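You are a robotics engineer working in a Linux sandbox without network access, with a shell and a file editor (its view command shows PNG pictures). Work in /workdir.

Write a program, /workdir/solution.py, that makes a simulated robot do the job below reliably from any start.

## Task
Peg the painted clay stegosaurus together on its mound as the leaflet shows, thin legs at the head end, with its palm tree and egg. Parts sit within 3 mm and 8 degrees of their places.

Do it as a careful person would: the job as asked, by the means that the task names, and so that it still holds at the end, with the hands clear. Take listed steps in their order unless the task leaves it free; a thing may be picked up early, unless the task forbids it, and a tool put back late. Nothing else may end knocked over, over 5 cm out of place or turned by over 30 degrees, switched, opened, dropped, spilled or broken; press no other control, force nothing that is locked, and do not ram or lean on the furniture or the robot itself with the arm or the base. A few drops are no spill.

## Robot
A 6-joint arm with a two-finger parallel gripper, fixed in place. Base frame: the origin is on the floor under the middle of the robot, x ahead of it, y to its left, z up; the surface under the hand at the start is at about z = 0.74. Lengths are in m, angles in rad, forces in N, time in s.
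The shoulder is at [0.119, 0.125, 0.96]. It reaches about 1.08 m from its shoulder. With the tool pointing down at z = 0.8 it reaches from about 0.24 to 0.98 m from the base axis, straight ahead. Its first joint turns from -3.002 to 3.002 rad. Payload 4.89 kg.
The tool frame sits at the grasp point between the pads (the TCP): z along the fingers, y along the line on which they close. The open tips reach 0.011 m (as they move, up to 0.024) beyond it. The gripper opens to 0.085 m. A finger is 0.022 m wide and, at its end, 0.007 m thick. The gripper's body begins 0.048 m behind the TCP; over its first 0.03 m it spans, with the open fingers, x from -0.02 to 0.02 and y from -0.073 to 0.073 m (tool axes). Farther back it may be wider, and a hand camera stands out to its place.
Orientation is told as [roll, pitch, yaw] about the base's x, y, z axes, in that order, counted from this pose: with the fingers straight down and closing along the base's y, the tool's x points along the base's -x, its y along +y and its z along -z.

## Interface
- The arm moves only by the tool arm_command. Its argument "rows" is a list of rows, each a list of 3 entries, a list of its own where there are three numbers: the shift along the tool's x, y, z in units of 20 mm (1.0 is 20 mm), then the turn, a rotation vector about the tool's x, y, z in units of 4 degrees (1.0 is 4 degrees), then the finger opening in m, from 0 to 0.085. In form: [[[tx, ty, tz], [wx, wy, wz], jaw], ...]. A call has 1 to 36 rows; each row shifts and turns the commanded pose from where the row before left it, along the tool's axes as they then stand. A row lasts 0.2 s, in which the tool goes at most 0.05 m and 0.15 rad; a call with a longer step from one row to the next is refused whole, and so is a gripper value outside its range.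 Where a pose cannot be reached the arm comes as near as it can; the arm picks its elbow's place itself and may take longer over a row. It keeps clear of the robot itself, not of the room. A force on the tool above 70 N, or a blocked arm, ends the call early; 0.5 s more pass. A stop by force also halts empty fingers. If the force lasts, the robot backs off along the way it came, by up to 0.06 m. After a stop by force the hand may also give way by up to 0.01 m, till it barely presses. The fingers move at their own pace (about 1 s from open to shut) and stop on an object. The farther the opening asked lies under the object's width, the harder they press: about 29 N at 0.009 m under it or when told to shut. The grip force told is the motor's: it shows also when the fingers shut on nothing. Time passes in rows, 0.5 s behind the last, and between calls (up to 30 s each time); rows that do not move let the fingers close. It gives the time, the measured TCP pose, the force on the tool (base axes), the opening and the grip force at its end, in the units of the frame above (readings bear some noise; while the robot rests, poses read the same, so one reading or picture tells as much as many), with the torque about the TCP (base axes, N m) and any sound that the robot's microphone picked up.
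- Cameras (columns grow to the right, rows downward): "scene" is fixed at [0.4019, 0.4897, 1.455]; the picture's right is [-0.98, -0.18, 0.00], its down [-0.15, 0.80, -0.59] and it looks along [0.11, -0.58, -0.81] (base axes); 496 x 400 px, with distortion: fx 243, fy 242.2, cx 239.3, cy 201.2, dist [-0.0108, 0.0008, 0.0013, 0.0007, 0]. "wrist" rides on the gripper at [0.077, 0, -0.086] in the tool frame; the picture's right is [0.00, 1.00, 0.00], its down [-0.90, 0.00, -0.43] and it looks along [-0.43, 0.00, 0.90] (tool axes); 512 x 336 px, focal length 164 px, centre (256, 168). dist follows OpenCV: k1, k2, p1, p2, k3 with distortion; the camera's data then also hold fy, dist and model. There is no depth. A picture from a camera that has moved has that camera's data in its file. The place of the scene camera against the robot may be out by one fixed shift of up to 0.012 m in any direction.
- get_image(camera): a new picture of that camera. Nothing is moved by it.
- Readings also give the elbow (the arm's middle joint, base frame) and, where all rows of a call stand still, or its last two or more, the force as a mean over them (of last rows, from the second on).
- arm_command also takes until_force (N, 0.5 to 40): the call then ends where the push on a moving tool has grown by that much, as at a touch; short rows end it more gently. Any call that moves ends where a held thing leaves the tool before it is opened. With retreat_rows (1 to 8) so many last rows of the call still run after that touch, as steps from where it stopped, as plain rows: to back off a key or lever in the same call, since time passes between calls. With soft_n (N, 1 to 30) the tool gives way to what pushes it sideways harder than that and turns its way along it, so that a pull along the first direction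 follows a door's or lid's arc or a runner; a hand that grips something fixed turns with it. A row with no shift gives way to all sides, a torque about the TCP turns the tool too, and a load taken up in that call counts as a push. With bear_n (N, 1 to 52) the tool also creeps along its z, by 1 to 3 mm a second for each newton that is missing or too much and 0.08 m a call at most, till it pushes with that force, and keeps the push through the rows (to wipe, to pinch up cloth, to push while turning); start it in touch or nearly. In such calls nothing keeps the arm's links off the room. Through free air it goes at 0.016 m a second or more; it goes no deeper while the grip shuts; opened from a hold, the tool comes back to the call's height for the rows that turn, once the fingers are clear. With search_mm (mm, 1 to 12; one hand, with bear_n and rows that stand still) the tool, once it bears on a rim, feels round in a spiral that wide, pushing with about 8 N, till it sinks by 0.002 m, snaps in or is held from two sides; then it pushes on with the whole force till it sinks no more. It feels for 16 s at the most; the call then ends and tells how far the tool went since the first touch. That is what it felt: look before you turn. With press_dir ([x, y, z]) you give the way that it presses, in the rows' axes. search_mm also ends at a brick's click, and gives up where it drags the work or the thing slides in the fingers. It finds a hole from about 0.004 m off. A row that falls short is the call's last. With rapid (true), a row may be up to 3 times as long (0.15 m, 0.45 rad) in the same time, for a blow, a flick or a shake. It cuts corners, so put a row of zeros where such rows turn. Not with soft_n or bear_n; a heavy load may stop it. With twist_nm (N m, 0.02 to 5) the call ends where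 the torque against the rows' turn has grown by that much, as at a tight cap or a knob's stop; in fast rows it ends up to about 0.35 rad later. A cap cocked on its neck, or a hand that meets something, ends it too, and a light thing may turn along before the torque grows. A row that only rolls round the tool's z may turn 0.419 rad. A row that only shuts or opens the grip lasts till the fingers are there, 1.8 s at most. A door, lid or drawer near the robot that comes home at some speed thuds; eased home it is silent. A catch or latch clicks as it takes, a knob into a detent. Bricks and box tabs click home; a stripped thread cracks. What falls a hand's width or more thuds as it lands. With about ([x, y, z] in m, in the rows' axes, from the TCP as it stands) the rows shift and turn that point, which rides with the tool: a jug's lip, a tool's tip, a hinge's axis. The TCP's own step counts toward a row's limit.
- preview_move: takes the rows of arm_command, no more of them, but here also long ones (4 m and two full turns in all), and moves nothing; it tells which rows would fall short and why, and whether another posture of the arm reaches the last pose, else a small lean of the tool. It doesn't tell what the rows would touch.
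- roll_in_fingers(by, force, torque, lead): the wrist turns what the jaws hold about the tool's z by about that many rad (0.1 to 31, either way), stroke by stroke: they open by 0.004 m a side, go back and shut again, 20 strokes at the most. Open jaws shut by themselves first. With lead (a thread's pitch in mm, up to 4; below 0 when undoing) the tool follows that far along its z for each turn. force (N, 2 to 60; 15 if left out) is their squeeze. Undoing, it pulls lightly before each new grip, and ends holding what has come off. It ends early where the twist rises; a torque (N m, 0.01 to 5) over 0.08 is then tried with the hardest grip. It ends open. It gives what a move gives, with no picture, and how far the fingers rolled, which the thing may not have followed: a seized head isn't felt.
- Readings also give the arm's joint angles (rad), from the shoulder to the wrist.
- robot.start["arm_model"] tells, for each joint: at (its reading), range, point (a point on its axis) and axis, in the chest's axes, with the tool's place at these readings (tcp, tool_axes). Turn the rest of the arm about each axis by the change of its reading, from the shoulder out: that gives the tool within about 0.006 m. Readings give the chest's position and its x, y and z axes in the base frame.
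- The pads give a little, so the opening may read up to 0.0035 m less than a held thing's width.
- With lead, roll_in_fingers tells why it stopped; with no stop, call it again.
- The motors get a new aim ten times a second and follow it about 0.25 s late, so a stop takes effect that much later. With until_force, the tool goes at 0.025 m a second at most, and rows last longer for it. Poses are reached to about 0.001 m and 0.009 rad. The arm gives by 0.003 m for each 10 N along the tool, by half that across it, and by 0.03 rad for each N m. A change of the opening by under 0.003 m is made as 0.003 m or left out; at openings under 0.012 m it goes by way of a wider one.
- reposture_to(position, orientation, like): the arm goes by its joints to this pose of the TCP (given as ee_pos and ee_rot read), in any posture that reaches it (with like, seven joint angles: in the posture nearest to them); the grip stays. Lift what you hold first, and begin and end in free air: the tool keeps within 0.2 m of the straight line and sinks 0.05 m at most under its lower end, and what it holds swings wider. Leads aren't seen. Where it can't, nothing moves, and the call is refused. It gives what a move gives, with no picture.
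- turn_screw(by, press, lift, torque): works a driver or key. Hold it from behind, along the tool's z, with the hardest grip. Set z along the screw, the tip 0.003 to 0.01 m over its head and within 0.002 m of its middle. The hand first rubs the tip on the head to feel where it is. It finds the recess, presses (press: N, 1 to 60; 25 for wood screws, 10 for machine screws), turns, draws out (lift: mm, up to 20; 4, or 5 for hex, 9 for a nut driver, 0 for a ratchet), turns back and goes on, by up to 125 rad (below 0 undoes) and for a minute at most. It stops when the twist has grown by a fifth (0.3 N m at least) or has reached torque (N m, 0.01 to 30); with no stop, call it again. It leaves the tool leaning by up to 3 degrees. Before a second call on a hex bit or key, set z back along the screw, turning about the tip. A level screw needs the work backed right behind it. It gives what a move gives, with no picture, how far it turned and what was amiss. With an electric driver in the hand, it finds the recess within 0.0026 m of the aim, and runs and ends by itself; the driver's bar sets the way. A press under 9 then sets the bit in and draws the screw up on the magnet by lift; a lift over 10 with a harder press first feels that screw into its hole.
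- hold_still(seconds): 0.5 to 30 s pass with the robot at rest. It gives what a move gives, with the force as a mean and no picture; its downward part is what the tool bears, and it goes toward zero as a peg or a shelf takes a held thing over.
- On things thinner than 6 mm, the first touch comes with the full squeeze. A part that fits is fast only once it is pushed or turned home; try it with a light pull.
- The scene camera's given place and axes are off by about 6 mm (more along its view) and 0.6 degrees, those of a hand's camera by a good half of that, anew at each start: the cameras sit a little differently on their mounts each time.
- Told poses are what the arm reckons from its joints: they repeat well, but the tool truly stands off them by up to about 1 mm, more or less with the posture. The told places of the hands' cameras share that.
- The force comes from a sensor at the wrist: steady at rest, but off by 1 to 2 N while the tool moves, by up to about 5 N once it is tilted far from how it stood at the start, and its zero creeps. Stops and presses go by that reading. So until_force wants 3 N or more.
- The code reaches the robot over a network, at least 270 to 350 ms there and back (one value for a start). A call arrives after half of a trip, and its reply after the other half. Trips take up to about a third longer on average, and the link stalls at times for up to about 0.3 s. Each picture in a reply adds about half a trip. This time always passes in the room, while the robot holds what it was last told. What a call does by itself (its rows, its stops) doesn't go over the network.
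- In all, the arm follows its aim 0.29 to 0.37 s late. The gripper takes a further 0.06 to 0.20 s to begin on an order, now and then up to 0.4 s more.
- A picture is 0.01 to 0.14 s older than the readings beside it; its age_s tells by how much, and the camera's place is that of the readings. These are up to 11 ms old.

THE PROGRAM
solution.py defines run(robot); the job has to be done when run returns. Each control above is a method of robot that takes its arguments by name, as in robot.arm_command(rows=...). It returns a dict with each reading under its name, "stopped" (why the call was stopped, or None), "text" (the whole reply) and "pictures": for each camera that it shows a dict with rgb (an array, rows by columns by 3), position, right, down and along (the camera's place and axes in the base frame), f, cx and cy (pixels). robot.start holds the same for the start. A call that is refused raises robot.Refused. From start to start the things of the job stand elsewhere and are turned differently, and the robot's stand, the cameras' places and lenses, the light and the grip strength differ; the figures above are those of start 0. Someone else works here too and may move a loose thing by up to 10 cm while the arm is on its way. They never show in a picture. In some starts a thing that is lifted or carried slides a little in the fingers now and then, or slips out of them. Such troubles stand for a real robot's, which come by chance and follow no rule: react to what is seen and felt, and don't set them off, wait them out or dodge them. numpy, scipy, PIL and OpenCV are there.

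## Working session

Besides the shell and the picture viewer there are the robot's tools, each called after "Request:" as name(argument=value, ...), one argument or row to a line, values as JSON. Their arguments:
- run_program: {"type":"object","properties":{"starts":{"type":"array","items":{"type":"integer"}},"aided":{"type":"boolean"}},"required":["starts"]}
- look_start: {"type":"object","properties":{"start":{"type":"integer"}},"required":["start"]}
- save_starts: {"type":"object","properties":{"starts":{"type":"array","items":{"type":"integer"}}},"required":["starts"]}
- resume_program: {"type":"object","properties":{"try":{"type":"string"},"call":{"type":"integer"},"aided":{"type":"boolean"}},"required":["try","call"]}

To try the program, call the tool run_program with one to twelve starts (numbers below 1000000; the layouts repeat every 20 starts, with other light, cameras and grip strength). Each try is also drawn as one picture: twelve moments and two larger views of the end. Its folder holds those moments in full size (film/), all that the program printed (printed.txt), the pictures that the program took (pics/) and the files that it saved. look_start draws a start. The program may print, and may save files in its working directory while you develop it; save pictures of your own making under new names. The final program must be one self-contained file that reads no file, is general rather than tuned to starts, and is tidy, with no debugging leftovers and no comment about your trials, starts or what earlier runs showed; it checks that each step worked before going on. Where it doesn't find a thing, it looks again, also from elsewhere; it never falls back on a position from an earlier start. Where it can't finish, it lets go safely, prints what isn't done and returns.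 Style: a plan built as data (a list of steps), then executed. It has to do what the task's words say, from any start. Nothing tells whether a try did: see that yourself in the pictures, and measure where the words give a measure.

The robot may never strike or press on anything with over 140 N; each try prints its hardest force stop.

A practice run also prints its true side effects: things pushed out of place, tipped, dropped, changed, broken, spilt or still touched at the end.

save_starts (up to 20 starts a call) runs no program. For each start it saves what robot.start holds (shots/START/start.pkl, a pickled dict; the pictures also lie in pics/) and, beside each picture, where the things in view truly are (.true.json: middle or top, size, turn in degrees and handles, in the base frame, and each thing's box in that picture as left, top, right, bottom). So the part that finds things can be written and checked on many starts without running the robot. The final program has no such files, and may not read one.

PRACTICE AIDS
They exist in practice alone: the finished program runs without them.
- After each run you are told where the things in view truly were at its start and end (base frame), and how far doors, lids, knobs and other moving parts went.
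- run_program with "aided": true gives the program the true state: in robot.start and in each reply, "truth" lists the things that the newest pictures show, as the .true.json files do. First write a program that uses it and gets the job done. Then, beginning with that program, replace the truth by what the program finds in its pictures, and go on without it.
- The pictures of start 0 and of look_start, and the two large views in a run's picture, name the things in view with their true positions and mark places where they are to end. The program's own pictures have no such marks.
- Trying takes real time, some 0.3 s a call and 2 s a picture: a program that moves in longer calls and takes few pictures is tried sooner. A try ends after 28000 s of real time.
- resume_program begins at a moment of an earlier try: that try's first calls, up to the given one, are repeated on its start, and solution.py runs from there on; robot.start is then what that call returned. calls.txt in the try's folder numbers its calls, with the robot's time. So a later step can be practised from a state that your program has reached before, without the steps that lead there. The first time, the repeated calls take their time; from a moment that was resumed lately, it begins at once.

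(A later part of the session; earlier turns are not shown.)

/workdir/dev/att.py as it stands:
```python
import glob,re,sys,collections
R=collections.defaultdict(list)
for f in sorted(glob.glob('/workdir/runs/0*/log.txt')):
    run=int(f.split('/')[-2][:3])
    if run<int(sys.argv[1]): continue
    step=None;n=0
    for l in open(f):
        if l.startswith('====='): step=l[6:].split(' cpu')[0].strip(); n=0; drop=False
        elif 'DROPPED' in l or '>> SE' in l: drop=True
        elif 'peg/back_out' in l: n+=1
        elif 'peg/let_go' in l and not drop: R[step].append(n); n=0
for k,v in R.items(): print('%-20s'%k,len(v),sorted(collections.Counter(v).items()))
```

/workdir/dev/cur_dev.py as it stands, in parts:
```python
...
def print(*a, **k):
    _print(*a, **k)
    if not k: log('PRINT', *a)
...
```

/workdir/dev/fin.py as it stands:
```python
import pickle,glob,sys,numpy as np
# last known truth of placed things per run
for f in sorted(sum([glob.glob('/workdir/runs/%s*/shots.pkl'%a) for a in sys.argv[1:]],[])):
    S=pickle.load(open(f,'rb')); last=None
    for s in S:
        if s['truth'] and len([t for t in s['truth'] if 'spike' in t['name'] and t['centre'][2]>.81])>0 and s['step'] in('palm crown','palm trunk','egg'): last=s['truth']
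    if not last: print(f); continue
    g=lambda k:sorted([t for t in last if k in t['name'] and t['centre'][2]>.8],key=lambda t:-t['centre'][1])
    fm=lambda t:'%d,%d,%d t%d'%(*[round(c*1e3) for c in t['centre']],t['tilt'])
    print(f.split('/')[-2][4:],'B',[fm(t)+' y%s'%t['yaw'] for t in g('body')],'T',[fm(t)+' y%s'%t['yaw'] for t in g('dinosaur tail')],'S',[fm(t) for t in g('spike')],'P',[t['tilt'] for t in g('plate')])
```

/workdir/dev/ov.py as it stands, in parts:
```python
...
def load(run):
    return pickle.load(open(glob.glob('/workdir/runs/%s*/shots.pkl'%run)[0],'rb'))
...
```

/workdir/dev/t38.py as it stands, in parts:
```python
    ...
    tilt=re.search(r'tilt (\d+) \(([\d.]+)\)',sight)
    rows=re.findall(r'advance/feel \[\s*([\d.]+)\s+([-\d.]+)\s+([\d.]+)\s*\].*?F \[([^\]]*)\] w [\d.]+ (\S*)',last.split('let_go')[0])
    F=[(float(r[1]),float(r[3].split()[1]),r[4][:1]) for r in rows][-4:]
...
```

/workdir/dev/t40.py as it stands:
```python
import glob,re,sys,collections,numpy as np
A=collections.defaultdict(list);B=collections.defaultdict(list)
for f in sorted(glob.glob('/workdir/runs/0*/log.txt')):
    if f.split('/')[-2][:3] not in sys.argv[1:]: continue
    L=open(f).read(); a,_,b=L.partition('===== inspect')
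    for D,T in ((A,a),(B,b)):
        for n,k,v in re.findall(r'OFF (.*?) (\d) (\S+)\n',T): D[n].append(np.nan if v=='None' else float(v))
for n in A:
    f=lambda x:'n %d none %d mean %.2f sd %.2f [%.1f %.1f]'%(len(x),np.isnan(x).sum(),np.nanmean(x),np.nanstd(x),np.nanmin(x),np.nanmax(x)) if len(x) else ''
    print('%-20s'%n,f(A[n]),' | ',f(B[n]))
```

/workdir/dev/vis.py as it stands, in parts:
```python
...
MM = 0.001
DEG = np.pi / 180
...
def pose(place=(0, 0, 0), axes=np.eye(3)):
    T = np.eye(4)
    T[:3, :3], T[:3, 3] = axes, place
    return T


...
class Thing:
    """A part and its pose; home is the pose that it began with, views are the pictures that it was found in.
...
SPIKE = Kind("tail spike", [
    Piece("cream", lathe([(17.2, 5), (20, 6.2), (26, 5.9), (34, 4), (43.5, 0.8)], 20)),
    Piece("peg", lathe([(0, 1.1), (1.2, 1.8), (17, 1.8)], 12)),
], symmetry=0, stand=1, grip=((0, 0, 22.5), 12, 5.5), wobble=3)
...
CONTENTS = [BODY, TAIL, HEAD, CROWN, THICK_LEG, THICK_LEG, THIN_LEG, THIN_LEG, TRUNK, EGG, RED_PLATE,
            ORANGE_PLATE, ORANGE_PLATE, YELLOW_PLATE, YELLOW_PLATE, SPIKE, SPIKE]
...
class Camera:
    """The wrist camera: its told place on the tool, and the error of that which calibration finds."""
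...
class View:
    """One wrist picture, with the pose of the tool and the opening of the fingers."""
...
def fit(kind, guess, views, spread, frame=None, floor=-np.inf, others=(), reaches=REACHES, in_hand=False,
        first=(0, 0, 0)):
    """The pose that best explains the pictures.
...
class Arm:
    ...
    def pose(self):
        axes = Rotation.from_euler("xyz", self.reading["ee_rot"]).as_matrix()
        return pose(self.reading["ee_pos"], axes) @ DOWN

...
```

```bash
cd /workdir/dev; python t40.py 038; python att.py 38; python fin.py 038; python fin.py 034 | cut -c1-170; for s in 61 63 65 67; do echo $s; grep -E "SABOT|OFF (head|tail) |PUSH_ON" ../runs/038_start$s/log.txt | tr '\n' ';' | tr -s ' '; echo; done
```

```text
front right leg      n 8 none 0 mean -0.10 sd 0.41 [-0.7 0.5]  |  
hind right leg       n 8 none 0 mean -0.64 sd 0.33 [-1.1 -0.1]  |  
front left leg       n 8 none 0 mean 0.45 sd 0.46 [-0.3 1.2]  |  
hind left leg        n 8 none 0 mean -0.09 sd 0.46 [-0.8 0.8]  |  
body                 n 8 none 0 mean -0.38 sd 0.13 [-0.6 -0.2]  |  n 8 none 0 mean -0.26 sd 0.25 [-0.9 -0.0]
head                 n 14 none 0 mean 0.96 sd 1.21 [-0.3 2.7]  |  n 8 none 0 mean 0.01 sd 0.15 [-0.2 0.2]
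tail                 n 14 none 0 mean 0.92 sd 1.34 [-0.6 2.8]  |  n 8 none 0 mean -0.19 sd 0.16 [-0.4 0.1]
front yellow plate   n 8 none 0 mean 0.70 sd 0.53 [-0.1 1.5]  |  n 8 none 0 mean -0.10 sd 0.49 [-0.8 0.8]
front orange plate   n 8 none 0 mean 1.06 sd 0.44 [0.1 1.6]  |  n 8 none 0 mean -0.47 sd 0.15 [-0.8 -0.3]
red plate            n 10 none 0 mean 1.50 sd 1.10 [-0.7 3.2]  |  n 8 none 0 mean -0.30 sd 0.23 [-0.7 -0.0]
hind orange plate    n 9 none 0 mean 1.28 sd 0.84 [-0.5 2.2]  |  n 8 none 0 mean -0.20 sd 0.23 [-0.7 0.2]
hind yellow plate    n 8 none 0 mean 1.01 sd 0.67 [-0.1 2.1]  |  n 8 none 0 mean 0.35 sd 0.32 [-0.2 0.7]
inner tail spike     n 8 none 0 mean 0.08 sd 0.47 [-0.6 0.8]  |  n 8 none 0 mean 0.71 sd 0.17 [0.5 1.0]
outer tail spike     n 10 none 0 mean 0.97 sd 0.95 [0.1 2.8]  |  n 8 none 0 mean 0.70 sd 0.10 [0.6 0.9]
egg                  n 8 none 0 mean 0.14 sd 0.24 [-0.3 0.5]  |  n 8 none 0 mean -0.02 sd 0.15 [-0.3 0.1]
palm trunk           n 8 none 0 mean 1.15 sd 0.63 [0.1 1.9]  |  n 8 none 0 mean -3.42 sd 2.72 [-10.3 -0.4]
palm crown           n 8 none 0 mean 0.61 sd 0.44 [-0.3 1.2]  |  n 8 none 0 mean -0.33 sd 0.39 [-1.3 0.1]
front right leg      8 [(0, 7), (1, 1)]
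hind right leg       8 [(0, 8)]
front left leg       8 [(0, 7), (1, 1)]
hind left leg        8 [(0, 8)]
body                 7 [(0, 7)]
head                 7 [(0, 7)]
tail                 7 [(0, 5), (1, 2)]
front yellow plate   8 [(0, 8)]
front orange plate   8 [(0, 7), (1, 1)]
red plate            8 [(0, 8)]
hind orange plate    8 [(0, 7), (1, 1)]
hind yellow plate    8 [(0, 8)]
inner tail spike     8 [(0, 6), (1, 2)]
outer tail spike     8 [(0, 7), (1, 1)]
egg                  8 [(0, 8)]
palm trunk           8 [(0, 8)]
palm crown           8 [(0, 8)]
start60 B ['737,121,834 t0 y-90.0'] T ['738,11,820 t2 y-90.0'] S ['738,-1,832 t4', '739,-29,831 t8'] P [0, 0, 0, 0, 0]
start61 B ['737,122,834 t0 y-90.0'] T ['737,12,820 t2 y-90.0'] S ['738,0,832 t6', '739,-28,831 t4'] P [0, 0, 0, 0, 0]
start62 B ['737,121,834 t0 y-90.0'] T ['738,11,820 t2 y-90.0'] S ['738,-1,832 t6', '738,-29,831 t4'] P [0, 0, 0, 0, 0]
start63 B ['737,121,834 t0 y-90.0'] T ['737,11,820 t2 y-90.0'] S ['738,0,832 t3', '738,-28,831 t4'] P [0, 0, 0, 0, 0]
start64 B ['738,121,834 t0 y-90.0'] T ['738,11,820 t2 y-90.0'] S ['738,0,832 t3', '738,-28,831 t4'] P [0, 0, 0, 0, 0]
start65 B ['739,121,834 t0 y-90.0'] T ['739,11,820 t2 y-90.0'] S ['738,-1,832 t4', '738,-29,831 t4'] P [0, 0, 0, 0, 0]
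start66 B ['738,121,834 t0 y-90.0'] T ['737,11,820 t2 y-90.0'] S ['737,-1,832 t3', '738,-29,831 t5'] P [0, 0, 0, 0, 0]
start67 B ['738,121,834 t0 y-90.0'] T ['738,11,820 t2 y-90.0'] S ['738,0,832 t4', '738,-28,831 t4'] P [0, 0, 0, 0, 0]
start102 B ['737,120,834 t0 y-90.0'] T ['737,9,819 t3 y-90.0'] S ['737,-3,832 t3', '737,-31,831 t3'] P [0, 0, 0, 0, 0]
start106 B ['737,120,834 t0 y-90.0'] T ['737,9,819 t2 y-90.0'] S ['738,-2,832 t6', '738,-30,831 t3'] P [0, 0, 0, 0, 0]
start110 B ['738,121,834 t0 y-90.0'] T ['737,10,819 t3 y-90.0'] S ['737,-1,832 t3', '737,-30,831 t4'] P [0, 0, 0, 0, 0]
start229 B ['737,121,834 t0 y-90.0'] T ['737,11,819 t2 y-90.0'] S ['737,-1,832 t5', '737,-28,831 t4'] P [0, 0, 0, 0, 0]
start257 B ['738,120,834 t0 y-90.0'] T ['738,10,819 t2 y-90.0'] S ['739,-2,832 t3', '738,-30,831 t4'] P [0, 0, 0, 0, 0]
start267 B ['739,120,834 t0 y-90.0'] T ['738,9,819 t3 y-91.0'] S ['738,-3,832 t6', '738,-31,831 t3'] P [0, 0, 0, 0, 0]
start282 B ['739,121,834 t0 y-90.0'] T ['738,11,819 t2 y-91.0'] S ['738,0,832 t6', '738,-28,831 t3'] P [0, 0, 0, 0, 0]
start298 B ['739,120,834 t0 y-89.0'] T ['739,9,819 t3 y-91.0'] S ['739,-3,832 t4', '738,-31,831 t4'] P [0, 0, 0, 0, 0]
start339 B ['737,120,834 t0 y-90.0'] T ['738,8,819 t3 y-89.0'] S ['738,-3,832 t3', '738,-31,831 t3'] P [0, 0, 0, 0, 0]
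start345 B ['738,120,834 t0 y-90.0'] T ['738,10,819 t2 y-90.0'] S ['738,-2,832 t6', '738,-30,831 t4'] P [0, 0, 0, 0, 0]
61
 SABOTAGE short; OFF head 1 2.0; OFF head 2 2.6; >> PUSH_ON cpu 32; OFF head 2 -0.1; SABOTAGE short; OFF tail 1 2.5; OFF tail 2 2.6; >> PUSH_ON cpu 34; OFF tail 2 -0.3; OFF head 3 0.2; OFF tail 3 -0.3;
63
 OFF head 1 -0.3; OFF tail 1 -0.2; OFF head 3 -0.1; OFF tail 3 -0.2;
65
 SABOTAGE short; OFF head 1 2.1; OFF head 2 2.7; >> PUSH_ON cpu 25; OFF head 2 0.0; SABOTAGE short; OFF tail 1 2.8; OFF tail 2 2.8; >> PUSH_ON cpu 27; OFF tail 2 -0.3; OFF head 3 0.1; OFF tail 3 0.1;
67
 OFF head 1 -0.1; OFF tail 1 -0.5; OFF head 3 -0.2; OFF tail 3 -0.1;
```

```bash
cd /workdir/dev; for f in ../runs/038_*/log.txt; do grep -B1 straighten $f | cut -c1-130 | sed 's/advance\/feel/adv/;s/straighten\/feel/str/' | grep -v '^--'; done | head -32
```

```text
 473.3 adv [736.6  -5.1 855.5] yaw -89 lean [0.7 9. ] e [1.  0.  0.7] F [0.2 1.  0.9] w 11.8  
 475.4 str [738.1  -3.6 855.8] yaw -89 lean [0.7 8.9] e [ 0.3 -0.6  0.9] F [ 0.7 -0.8  0.9] w 11.8  
 505.9 adv [739.2 -29.1 854.4] yaw -90 lean [-4.5 -1.5] e [ 0.3 -0.2  0.6] F [0.5 1.7 0.5] w 12.2  
 507.9 str [739.6 -27.7 854.5] yaw -90 lean [-4.5 -1.7] e [ 0.7 -1.   0.6] F [ 0.4 -0.3  0.9] w 12.2  
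 601.4 adv [736.9  -0.6 853.9] yaw -90 lean [-0.8  7.9] e [-0.2  0.1 -0.3] F [-0.1 -0.5  0.5] w 12.0  
 603.5 str [737.4   0.4 854.7] yaw -90 lean [-0.8  7.8] e [-0.7 -1.1  0.5] F [-0.3 -3.3  1.5] w 12.0  
 633.5 adv [736.5 -26.1 850.6] yaw -90 lean [ 0.3 -0.1] e [-0.2  0.5 -1.2] F [ 0.1 -0.7  0.3] w 12.0  
 635.6 str [737.9 -25.2 851.2] yaw -90 lean [ 0.3 -0.4] e [ 0.1 -0.8 -0.7] F [ 0.  -3.6  0.8] w 12.0  
 534.9 adv [739.3  -2.7 854.2] yaw -89 lean [-0.2  8.2] e [-1.3 -1.3 -0.5] F [-0.6  0.6  0.4] w 11.6  
 536.9 str [737.5  -1.  855.1] yaw -89 lean [-0.2  7.8] e [-2.  -1.7  0.3] F [-0.4 -1.9  0.4] w 11.6  
 567.5 adv [738.7 -28.3 853.3] yaw -90 lean [-2.   0.2] e [-1.1 -1.   0.4] F [-0.2  1.5  0.9] w 12.0  
 569.5 str [738.4 -27.2 853.1] yaw -90 lean [-2.  0.] e [-1.4 -2.   0.1] F [-0.2 -0.7  0. ] w 12.0  
 545.2 adv [735.   -1.3 855.5] yaw -89 lean [1.9 7.8] e [-0.1  1.6 -0.6] F [1.  0.4 0.3] w 12.0  
 547.6 str [736.7  -0.5 855.9] yaw -89 lean [1.9 7.7] e [-0.5  0.2 -0.3] F [ 0.5 -1.2  0.4] w 12.0 STOP stopped in row
 588.2 adv [737.7 -27.2 852.2] yaw -90 lean [-1.  -0.6] e [0.4 0.9 0.4] F [ 1.1 -0.4  0.2] w 12.0  
 590.3 str [738.7 -25.9 852.2] yaw -90 lean [-1.  -0.8] e [0.3 0.1 0.3] F [ 0.8 -2.7  0.9] w 12.0  
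 528.0 adv [737.6  -3.  854.8] yaw -90 lean [-1.   8.5] e [-0.2  0.5 -0.2] F [-0.2  0.8  0.2] w 11.5  
 530.1 str [737.6  -1.4 855.1] yaw -90 lean [-1.   8.4] e [-0.2 -0.   0. ] F [-0.8 -0.8  0.5] w 11.5  
 560.4 adv [737.5 -26.7 852.7] yaw -90 lean [-1.3 -1. ] e [-0.   0.5  0.1] F [0.2 0.8 0.3] w 12.0  
 562.5 str [738.5 -25.5 852.9] yaw -90 lean [-1.3 -1.2] e [-0.1 -0.5  0.2] F [-0.2 -1.7  1. ] w 12.0  
 575.6 adv [738.7  -6.1 854.8] yaw -90 lean [2.9 7.7] e [ 0.2 -0.9  0.3] F [-0.5 -0.2  0. ] w 11.5  
 577.5 str [738.2  -4.5 854.9] yaw -90 lean [2.9 7.7] e [ 0.7 -1.5  0.4] F [-1.1 -1.2  0.3] w 11.5  
 607.9 adv [741.2 -30.2 853.5] yaw -91 lean [-3.3 -0.3] e [ 0.4 -0.9  0.1] F [-0.5  0.9  0.4] w 11.8  
 609.9 str [739.9 -28.6 853.5] yaw -91 lean [-3.2 -0.4] e [ 0.1 -1.5  0. ] F [ 0.  -1.2  0.5] w 11.8  
 523.1 adv [735.9  -4.2 856.1] yaw -91 lean [1.3 7.8] e [ 0.4  0.1 -1. ] F [0.4 0.3 1. ] w 11.5  
 525.1 str [736.8  -2.  856.4] yaw -91 lean [1.3 7.7] e [ 0.2  0.1 -0.8] F [ 0.6 -1.4  1.4] w 11.5  
 553.9 adv [736.1 -28.5 853.2] yaw -90 lean [ 1.6 -0.1] e [-0.3  0.4  0.4] F [ 0.5 -0.8  1.3] w 11.9  
 555.9 str [736.2 -27.4 853.3] yaw -90 lean [ 1.6 -0.2] e [-0.2 -0.7  0.4] F [ 0.7 -1.3  0.3] w 11.9  
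 474.5 adv [737.7  -3.2 854.1] yaw -90 lean [2.5 9.9] e [-0.2 -0.1 -0.1] F [ 0.1 -0.2  0.5] w 11.6  
 476.5 str [737.   -2.3 854. ] yaw -90 lean [2.5 9.9] e [ 0.1 -1.4 -0.3] F [-0.1 -1.   0.4] w 11.6 STOP stopped in row
 506.5 adv [737.9 -27.  851.3] yaw -90 lean [ 0.2 -0.6] e [ 0.  -0.   0.2] F [-0.3  0.3 -0.5] w 12.0  
 508.3 str [738.  -26.5 851.6] yaw -90 lean [ 0.2 -0.7] e [ 0.1 -1.7  0.5] F [ 0.  -1.3  0.1] w 12.0 STOP stopped in r
```

```bash
cd /workdir/dev; cat > t41.py <<'E'
import pickle,glob,sys,numpy as np
from vis import *
np.set_printoptions(precision=1,suppress=True,linewidth=200)
for f in sorted(sum([glob.glob('/workdir/runs/%s*/shots.pkl'%a) for a in sys.argv[1:]],[])):
    S=pickle.load(open(f,'rb'))
    ins=[s for s in S if s['step']=='' and s['scene'] and 'palm crown' in s['scene']['placed']][:3]
    if len(ins)<3: continue
    s=ins[-1]; cam=Camera(s['cam'][0]); cam.error=s['cam'][1]; cam.tint=s['cam'][2]
    V=[View(x['pic'],cam,x['w']) for x in ins]
    th={n:Thing([k for k in CONTENTS if k.name==kn][0],T) for n,(kn,T) in s['scene']['placed'].items() if kn not in('mound','rack')}
    tr=sorted([t for x in ins[:1] for t in x['truth'] if 'spike' in t['name']],key=lambda t:-t['centre'][1])
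    o=f.split('/')[-2]
    for n,t in zip(('inner tail spike','outer tail spike'),tr):
        p=th[n]; T0=pose(p.pose[:3,3])
        r=fit(SPIKE,T0,V,(1,1,2,8,8,.01),frame=T0@pose(Z*8*MM),others=[q for q in th.values() if q is not p])
        o+='  %s lean(x,y)=%s true %d'%(n[:5],r.pose[:2,2]/DEG,t['tilt'])
    tl=[t for t in ins[0]['truth'] if 'dinosaur tail' in t['name']]
    print(o,'tail',tl and tl[0]['tilt'])
E
OMP_NUM_THREADS=1 python t41.py 023 024 034 038;  awk '/===== outer tail spike/,/===== egg/' ../runs/038_start60/log.txt | grep -v "fit \['re" | cut -c1-200 | grep -A40 -m1 "peg/travel"
```

```text
023_start42  inner lean(x,y)=[ 0.4 -3.3] true 4  outer lean(x,y)=[ 1.7 -5.8] true 4 tail 2
023_start43  inner lean(x,y)=[ 3.9 -4.7] true 5  outer lean(x,y)=[ 1.7 -4.7] true 4 tail 2
023_start44  inner lean(x,y)=[ 1.5 -3.1] true 3  outer lean(x,y)=[4.6 0.8] true 4 tail 2
023_start45  inner lean(x,y)=[ 0.3 -2. ] true 3  outer lean(x,y)=[ 0.3 -7.3] true 7 tail 2
023_start46  inner lean(x,y)=[-0.2 -5.5] true 5  outer lean(x,y)=[ 1.4 -5.2] true 5 tail 2
023_start47  inner lean(x,y)=[ 1.  -4.2] true 5  outer lean(x,y)=[-0.8 -3.5] true 4 tail 2
023_start48  inner lean(x,y)=[ 0.4 -2.5] true 3  outer lean(x,y)=[ 5.1 -3.4] true 6 tail 2
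023_start49  inner lean(x,y)=[ 0.6 -1.8] true 3  outer lean(x,y)=[ 1.  -6.1] true 5 tail 2
023_start50  inner lean(x,y)=[ 0.2 -3.1] true 4  outer lean(x,y)=[-0.3 -4.4] true 4 tail 2
023_start51  inner lean(x,y)=[-0.2 -2.1] true 3  outer lean(x,y)=[-2.9 -5.5] true 6 tail 2
023_start52  inner lean(x,y)=[-1.8 -2.5] true 4  outer lean(x,y)=[ 0.9 -4.3] true 3 tail 2
023_start53  inner lean(x,y)=[ 0.4 -2.8] true 3  outer lean(x,y)=[-2.8 -5.3] true 7 tail 2
024_start1  inner lean(x,y)=[ 0.1 -2.9] true 3  outer lean(x,y)=[ 3.8 -3.5] true 5 tail 2
024_start2  inner lean(x,y)=[ 2.6 -2. ] true 4  outer lean(x,y)=[ 3.8 -5.9] true 6 tail 3
024_start3  inner lean(x,y)=[ 2.1 -4.3] true 6  outer lean(x,y)=[-4.  -2.6] true 5 tail 2
024_start4  inner lean(x,y)=[ 1.  -3.4] true 4  outer lean(x,y)=[ 1.9 -2.8] true 4 tail 3
034_start102  inner lean(x,y)=[ 0.5 -2.9] true 3  outer lean(x,y)=[ 0.8 -3.4] true 3 tail 3
034_start106  inner lean(x,y)=[ 4.2 -5.5] true 6  outer lean(x,y)=[ 0.9 -3.2] true 3 tail 2
034_start110  inner lean(x,y)=[-0.2 -2.8] true 3  outer lean(x,y)=[ 0.1 -3.9] true 4 tail 3
034_start229  inner lean(x,y)=[ 2.  -4.7] true 5  outer lean(x,y)=[ 3.3 -3.9] true 4 tail 2
034_start257  inner lean(x,y)=[-0.  -1.9] true 3  outer lean(x,y)=[-0.8 -3.8] true 4 tail 2
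034_start267  inner lean(x,y)=[-1.4 -5.7] true 6  outer lean(x,y)=[ 1.3 -4.1] true 3 tail 3
034_start282  inner lean(x,y)=[-1.9 -4.7] true 6  outer lean(x,y)=[ 0.9 -4.3] true 3 tail 2
034_start298  inner lean(x,y)=[ 3.2 -2.7] true 4  outer lean(x,y)=[ 1.7 -4.1] true 4 tail 3
034_start339  inner lean(x,y)=[ 0.7 -2.4] true 3  outer lean(x,y)=[ 1.6 -4.7] true 3 tail 3
034_start345  inner lean(x,y)=[-0.3 -4.9] true 6  outer lean(x,y)=[ 1.9 -4.6] true 4 tail 2
038_start60  inner lean(x,y)=[ 1.  -3.2] true 4  outer lean(x,y)=[ 5.2 -7.1] true 8 tail 2
038_start61  inner lean(x,y)=[ 2.6 -5.6] true 6  outer lean(x,y)=[ 3.5 -4.3] true 4 tail 2
038_start62  inner lean(x,y)=[ 1.9 -5.4] true 6  outer lean(x,y)=[ 0.9 -4.8] true 4 tail 2
038_start63  inner lean(x,y)=[ 0.1 -2.6] true 3  outer lean(x,y)=[ 1.  -4.3] true 4 tail 2
038_start64  inner lean(x,y)=[ 0.2 -2.7] true 3  outer lean(x,y)=[ 0.6 -4.1] true 4 tail 2
038_start65  inner lean(x,y)=[-3.4 -1.8] true 4  outer lean(x,y)=[ 0.6 -4.3] true 4 tail 2
038_start66  inner lean(x,y)=[ 0.7 -2.8] true 3  outer lean(x,y)=[ 1.2 -5.1] true 5 tail 2
038_start67  inner lean(x,y)=[-2.9 -2.1] true 4  outer lean(x,y)=[ 0.8 -4.6] true 4 tail 2
 498.4 peg/travel [738.4 -28.3 878.5] yaw -90 lean [ 0.3 -1.2] e [ 0.7 -0.1  0.5] F [0.6 0.  0.5] w 12.2  
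 498.4 look 68 TRUTH cream tail spike [0.738, -0.028, 0.858] yaw -90.0 tilt 4
   fit ['sight', 'measure_host'] tail  v [68] sup 1.00 n 136 err 0.07 d [0.1  0.94 0.13] [-0.3  0.1  0.4] at [737.8  10.9 820.2] hd 90.4
   SIGHT spike true-believed [-0.3 -0.4 -0.3] yaw -90.0 (0.6) tilt 4 (5.2) | as gripped  [-0.5 -0.1 -0.4]  | tail true-believed [ 0.2  0.1 -0.2] yaw -89.0 (90.4) tilt 2 (2.0) 
 501.0 advance/feel [740.8 -28.2 871.1] yaw -90 lean [-4.5 -1.6] e [0.8 0.2 0.3] F [0.1 0.7 0.4] w 12.2  
   tip miss [-1.09 -0.19 -0.3 ] steps [-1. -0.  0.] [0. 0. 0.]
 502.3 advance/feel [739.4 -28.7 869.1] yaw -90 lean [-4.5 -1.6] e [ 0.5 -0.2  0.5] F [0.3 0.5 0.4] w 12.2  
   tip miss [ 0.31  0.25 -0.5 ] steps [ 0.  0. -0.] [0. 0. 0.]
 504.4 advance/feel [740.  -28.3 860.4] yaw -90 lean [-4.5 -1.6] e [1.1 0.4 0.6] F [0.1 0.7 0.7] w 12.2  
 505.9 advance/feel [739.2 -29.1 854.4] yaw -90 lean [-4.5 -1.5] e [ 0.3 -0.2  0.6] F [0.5 1.7 0.5] w 12.2  
 507.9 straighten/feel [739.6 -27.7 854.5] yaw -90 lean [-4.5 -1.7] e [ 0.7 -1.   0.6] F [ 0.4 -0.3  0.9] w 12.2  
 509.4 let_go/grip [740.1 -26.6 854.4] yaw -90 lean [-4.5 -1.7] e [1.2 0.1 0.5] F [0.6 1.  0.6] w 20.5  
 511.5 peg/let_go [742.1 -26.7 892.7] yaw -90 lean [-4.5 -1.7] e [-0.1 -0.   0.5] F [-0.1  0.5 -0.2] w 20.5  
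 511.5 look 69 TRUTH cream tail spike [0.739, -0.029, 0.831] yaw -90.0 tilt 8
   fit ['stand_off', 'measure_host'] tail  v [69] sup 0.92 n 114 err 0.28 d [-0.62  1.03  0.15] [-0.4 -0.  -0.1] at [737.   11.  820.3] hd 89.9
   fit ['stand_off', '<genexpr>'] tail spike  v [69] sup 1.00 n 32 err 0.17 d [ 1.61 -0.03  2.52] [ 2.4  2.9 -0.1] at [738.5 -28.3 834.3] hd -0.1
   fit ['stand_off', '<genexpr>'] tail spike  v [69] sup 1.00 n 32 err 0.18 d [ 1.62 -0.05  2.51] [ 2.4  2.9 -0.1] at [738.5 -28.3 834.3] hd -0.1
   OFF outer tail spike 1 2.6
 515.3 look_at/travel [732.2 -24.1 899.3] yaw -35 lean [  0.2 -30. ] e [ 0.6 -0.6  0.6] F [1.2 0.7 0. ] w 85.1  
 515.3 look 70 TRUTH cream tail spike [0.739, -0.029, 0.831] yaw -90.0 tilt 8
 519.5 look_at/travel [732.1 -33.4 899.1] yaw 35 lean [ -0.2 -30. ] e [ 0.4 -0.3  0.4] F [1.3 0.2 0.5] w 85.1  
 519.5 look 71 TRUTH cream tail spike [0.739, -0.029, 0.831] yaw -90.0 tilt 8
   fit ['stand_off', 'measure_host'] tail  v [70, 71] sup 0.97 n 262 err 0.42 d [-0.21  1.46 -0.2 ] [-0.1 -0.6  0.2] at [737.4  11.5 819.9] hd 90.2
   fit ['stand_off', '<genexpr>'] tail spike  v [70, 71] sup 0.93 n 81 err 0.29 d [ 1.48 -1.71  0.1 ] [ 5.5  3.4 -0. ] at [738.8 -29.6 831.2] hd 0.3
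   fit ['stand_off', '<genexpr>'] tail spike  v [70, 71] sup 0.93 n 81 err 0.29 d [ 1.49 -1.71  0.1 ] [ 5.5  3.5 -0. ] at [738.8 -29.6 831.2] hd 0.3
   OFF outer tail spike 2 0.2
===== egg cpu 30.0
```

```bash
cd /workdir && ls && ls src dev && wc -l src/*.py
```

```text
__pycache__
dev
pics
runs
shots
solution.py
src
start0
v
dev:
att.py
att2.py
ba0.py
base0.py
build.sh
cam0.pkl
cur_dev.py
e1.py
e2.py
e3.py
e4.py
e5.py
ed.py
fallen.pkl
fin.py
final_025.py
hist.py
hooks.py
ik.py
jam.py
leaf.png
lg.sh
lib.sh
light.npy
m0.npy
mont.py
moved.py
off.py
ov.py
plates.pkl
probe_drop.py
probe_roll.py
probe_roll2.py
rec.sh
rect.py
rolled.pkl
rp.py
sab.py
sabbuild.sh
short.py
shp.py
shp1.py
src_012
src_015
src_021
src_023
src_025
st.py
st2.py
surveys.pkl
t1.py
t10.py
t11.py
t12.py
t13.py
t14.py
t15.py
t16.py
t17.py
t18.py
t19.py
t2.py
t20.py
t21.py
t22.py
t23.py
t24.py
t25.py
t26.py
t27.py
t28.py
t29.py
t3.py
t30.py
t31.py
t32.py
t33.py
t34.py
t35.py
t36.py
t37.py
t38.py
t39.py
t4.py
t40.py
t41.py
t5.py
t6.py
t7.py
t8.py
t9.py
tr.py
unused.py
vis.py
x.png

src:
a_geom.py
b_kit.py
c_hand.py
d_vision.py
e_arm.py
f_plan.py
g_scene.py
h_ways.py
i_peg.py
j_job.py
    86 src/a_geom.py
   219 src/b_kit.py
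    68 src/c_hand.py
   538 src/d_vision.py
   128 src/e_arm.py
    43 src/f_plan.py
   241 src/g_scene.py
   230 src/h_ways.py
    83 src/i_peg.py
   439 src/j_job.py
  2075 total
```

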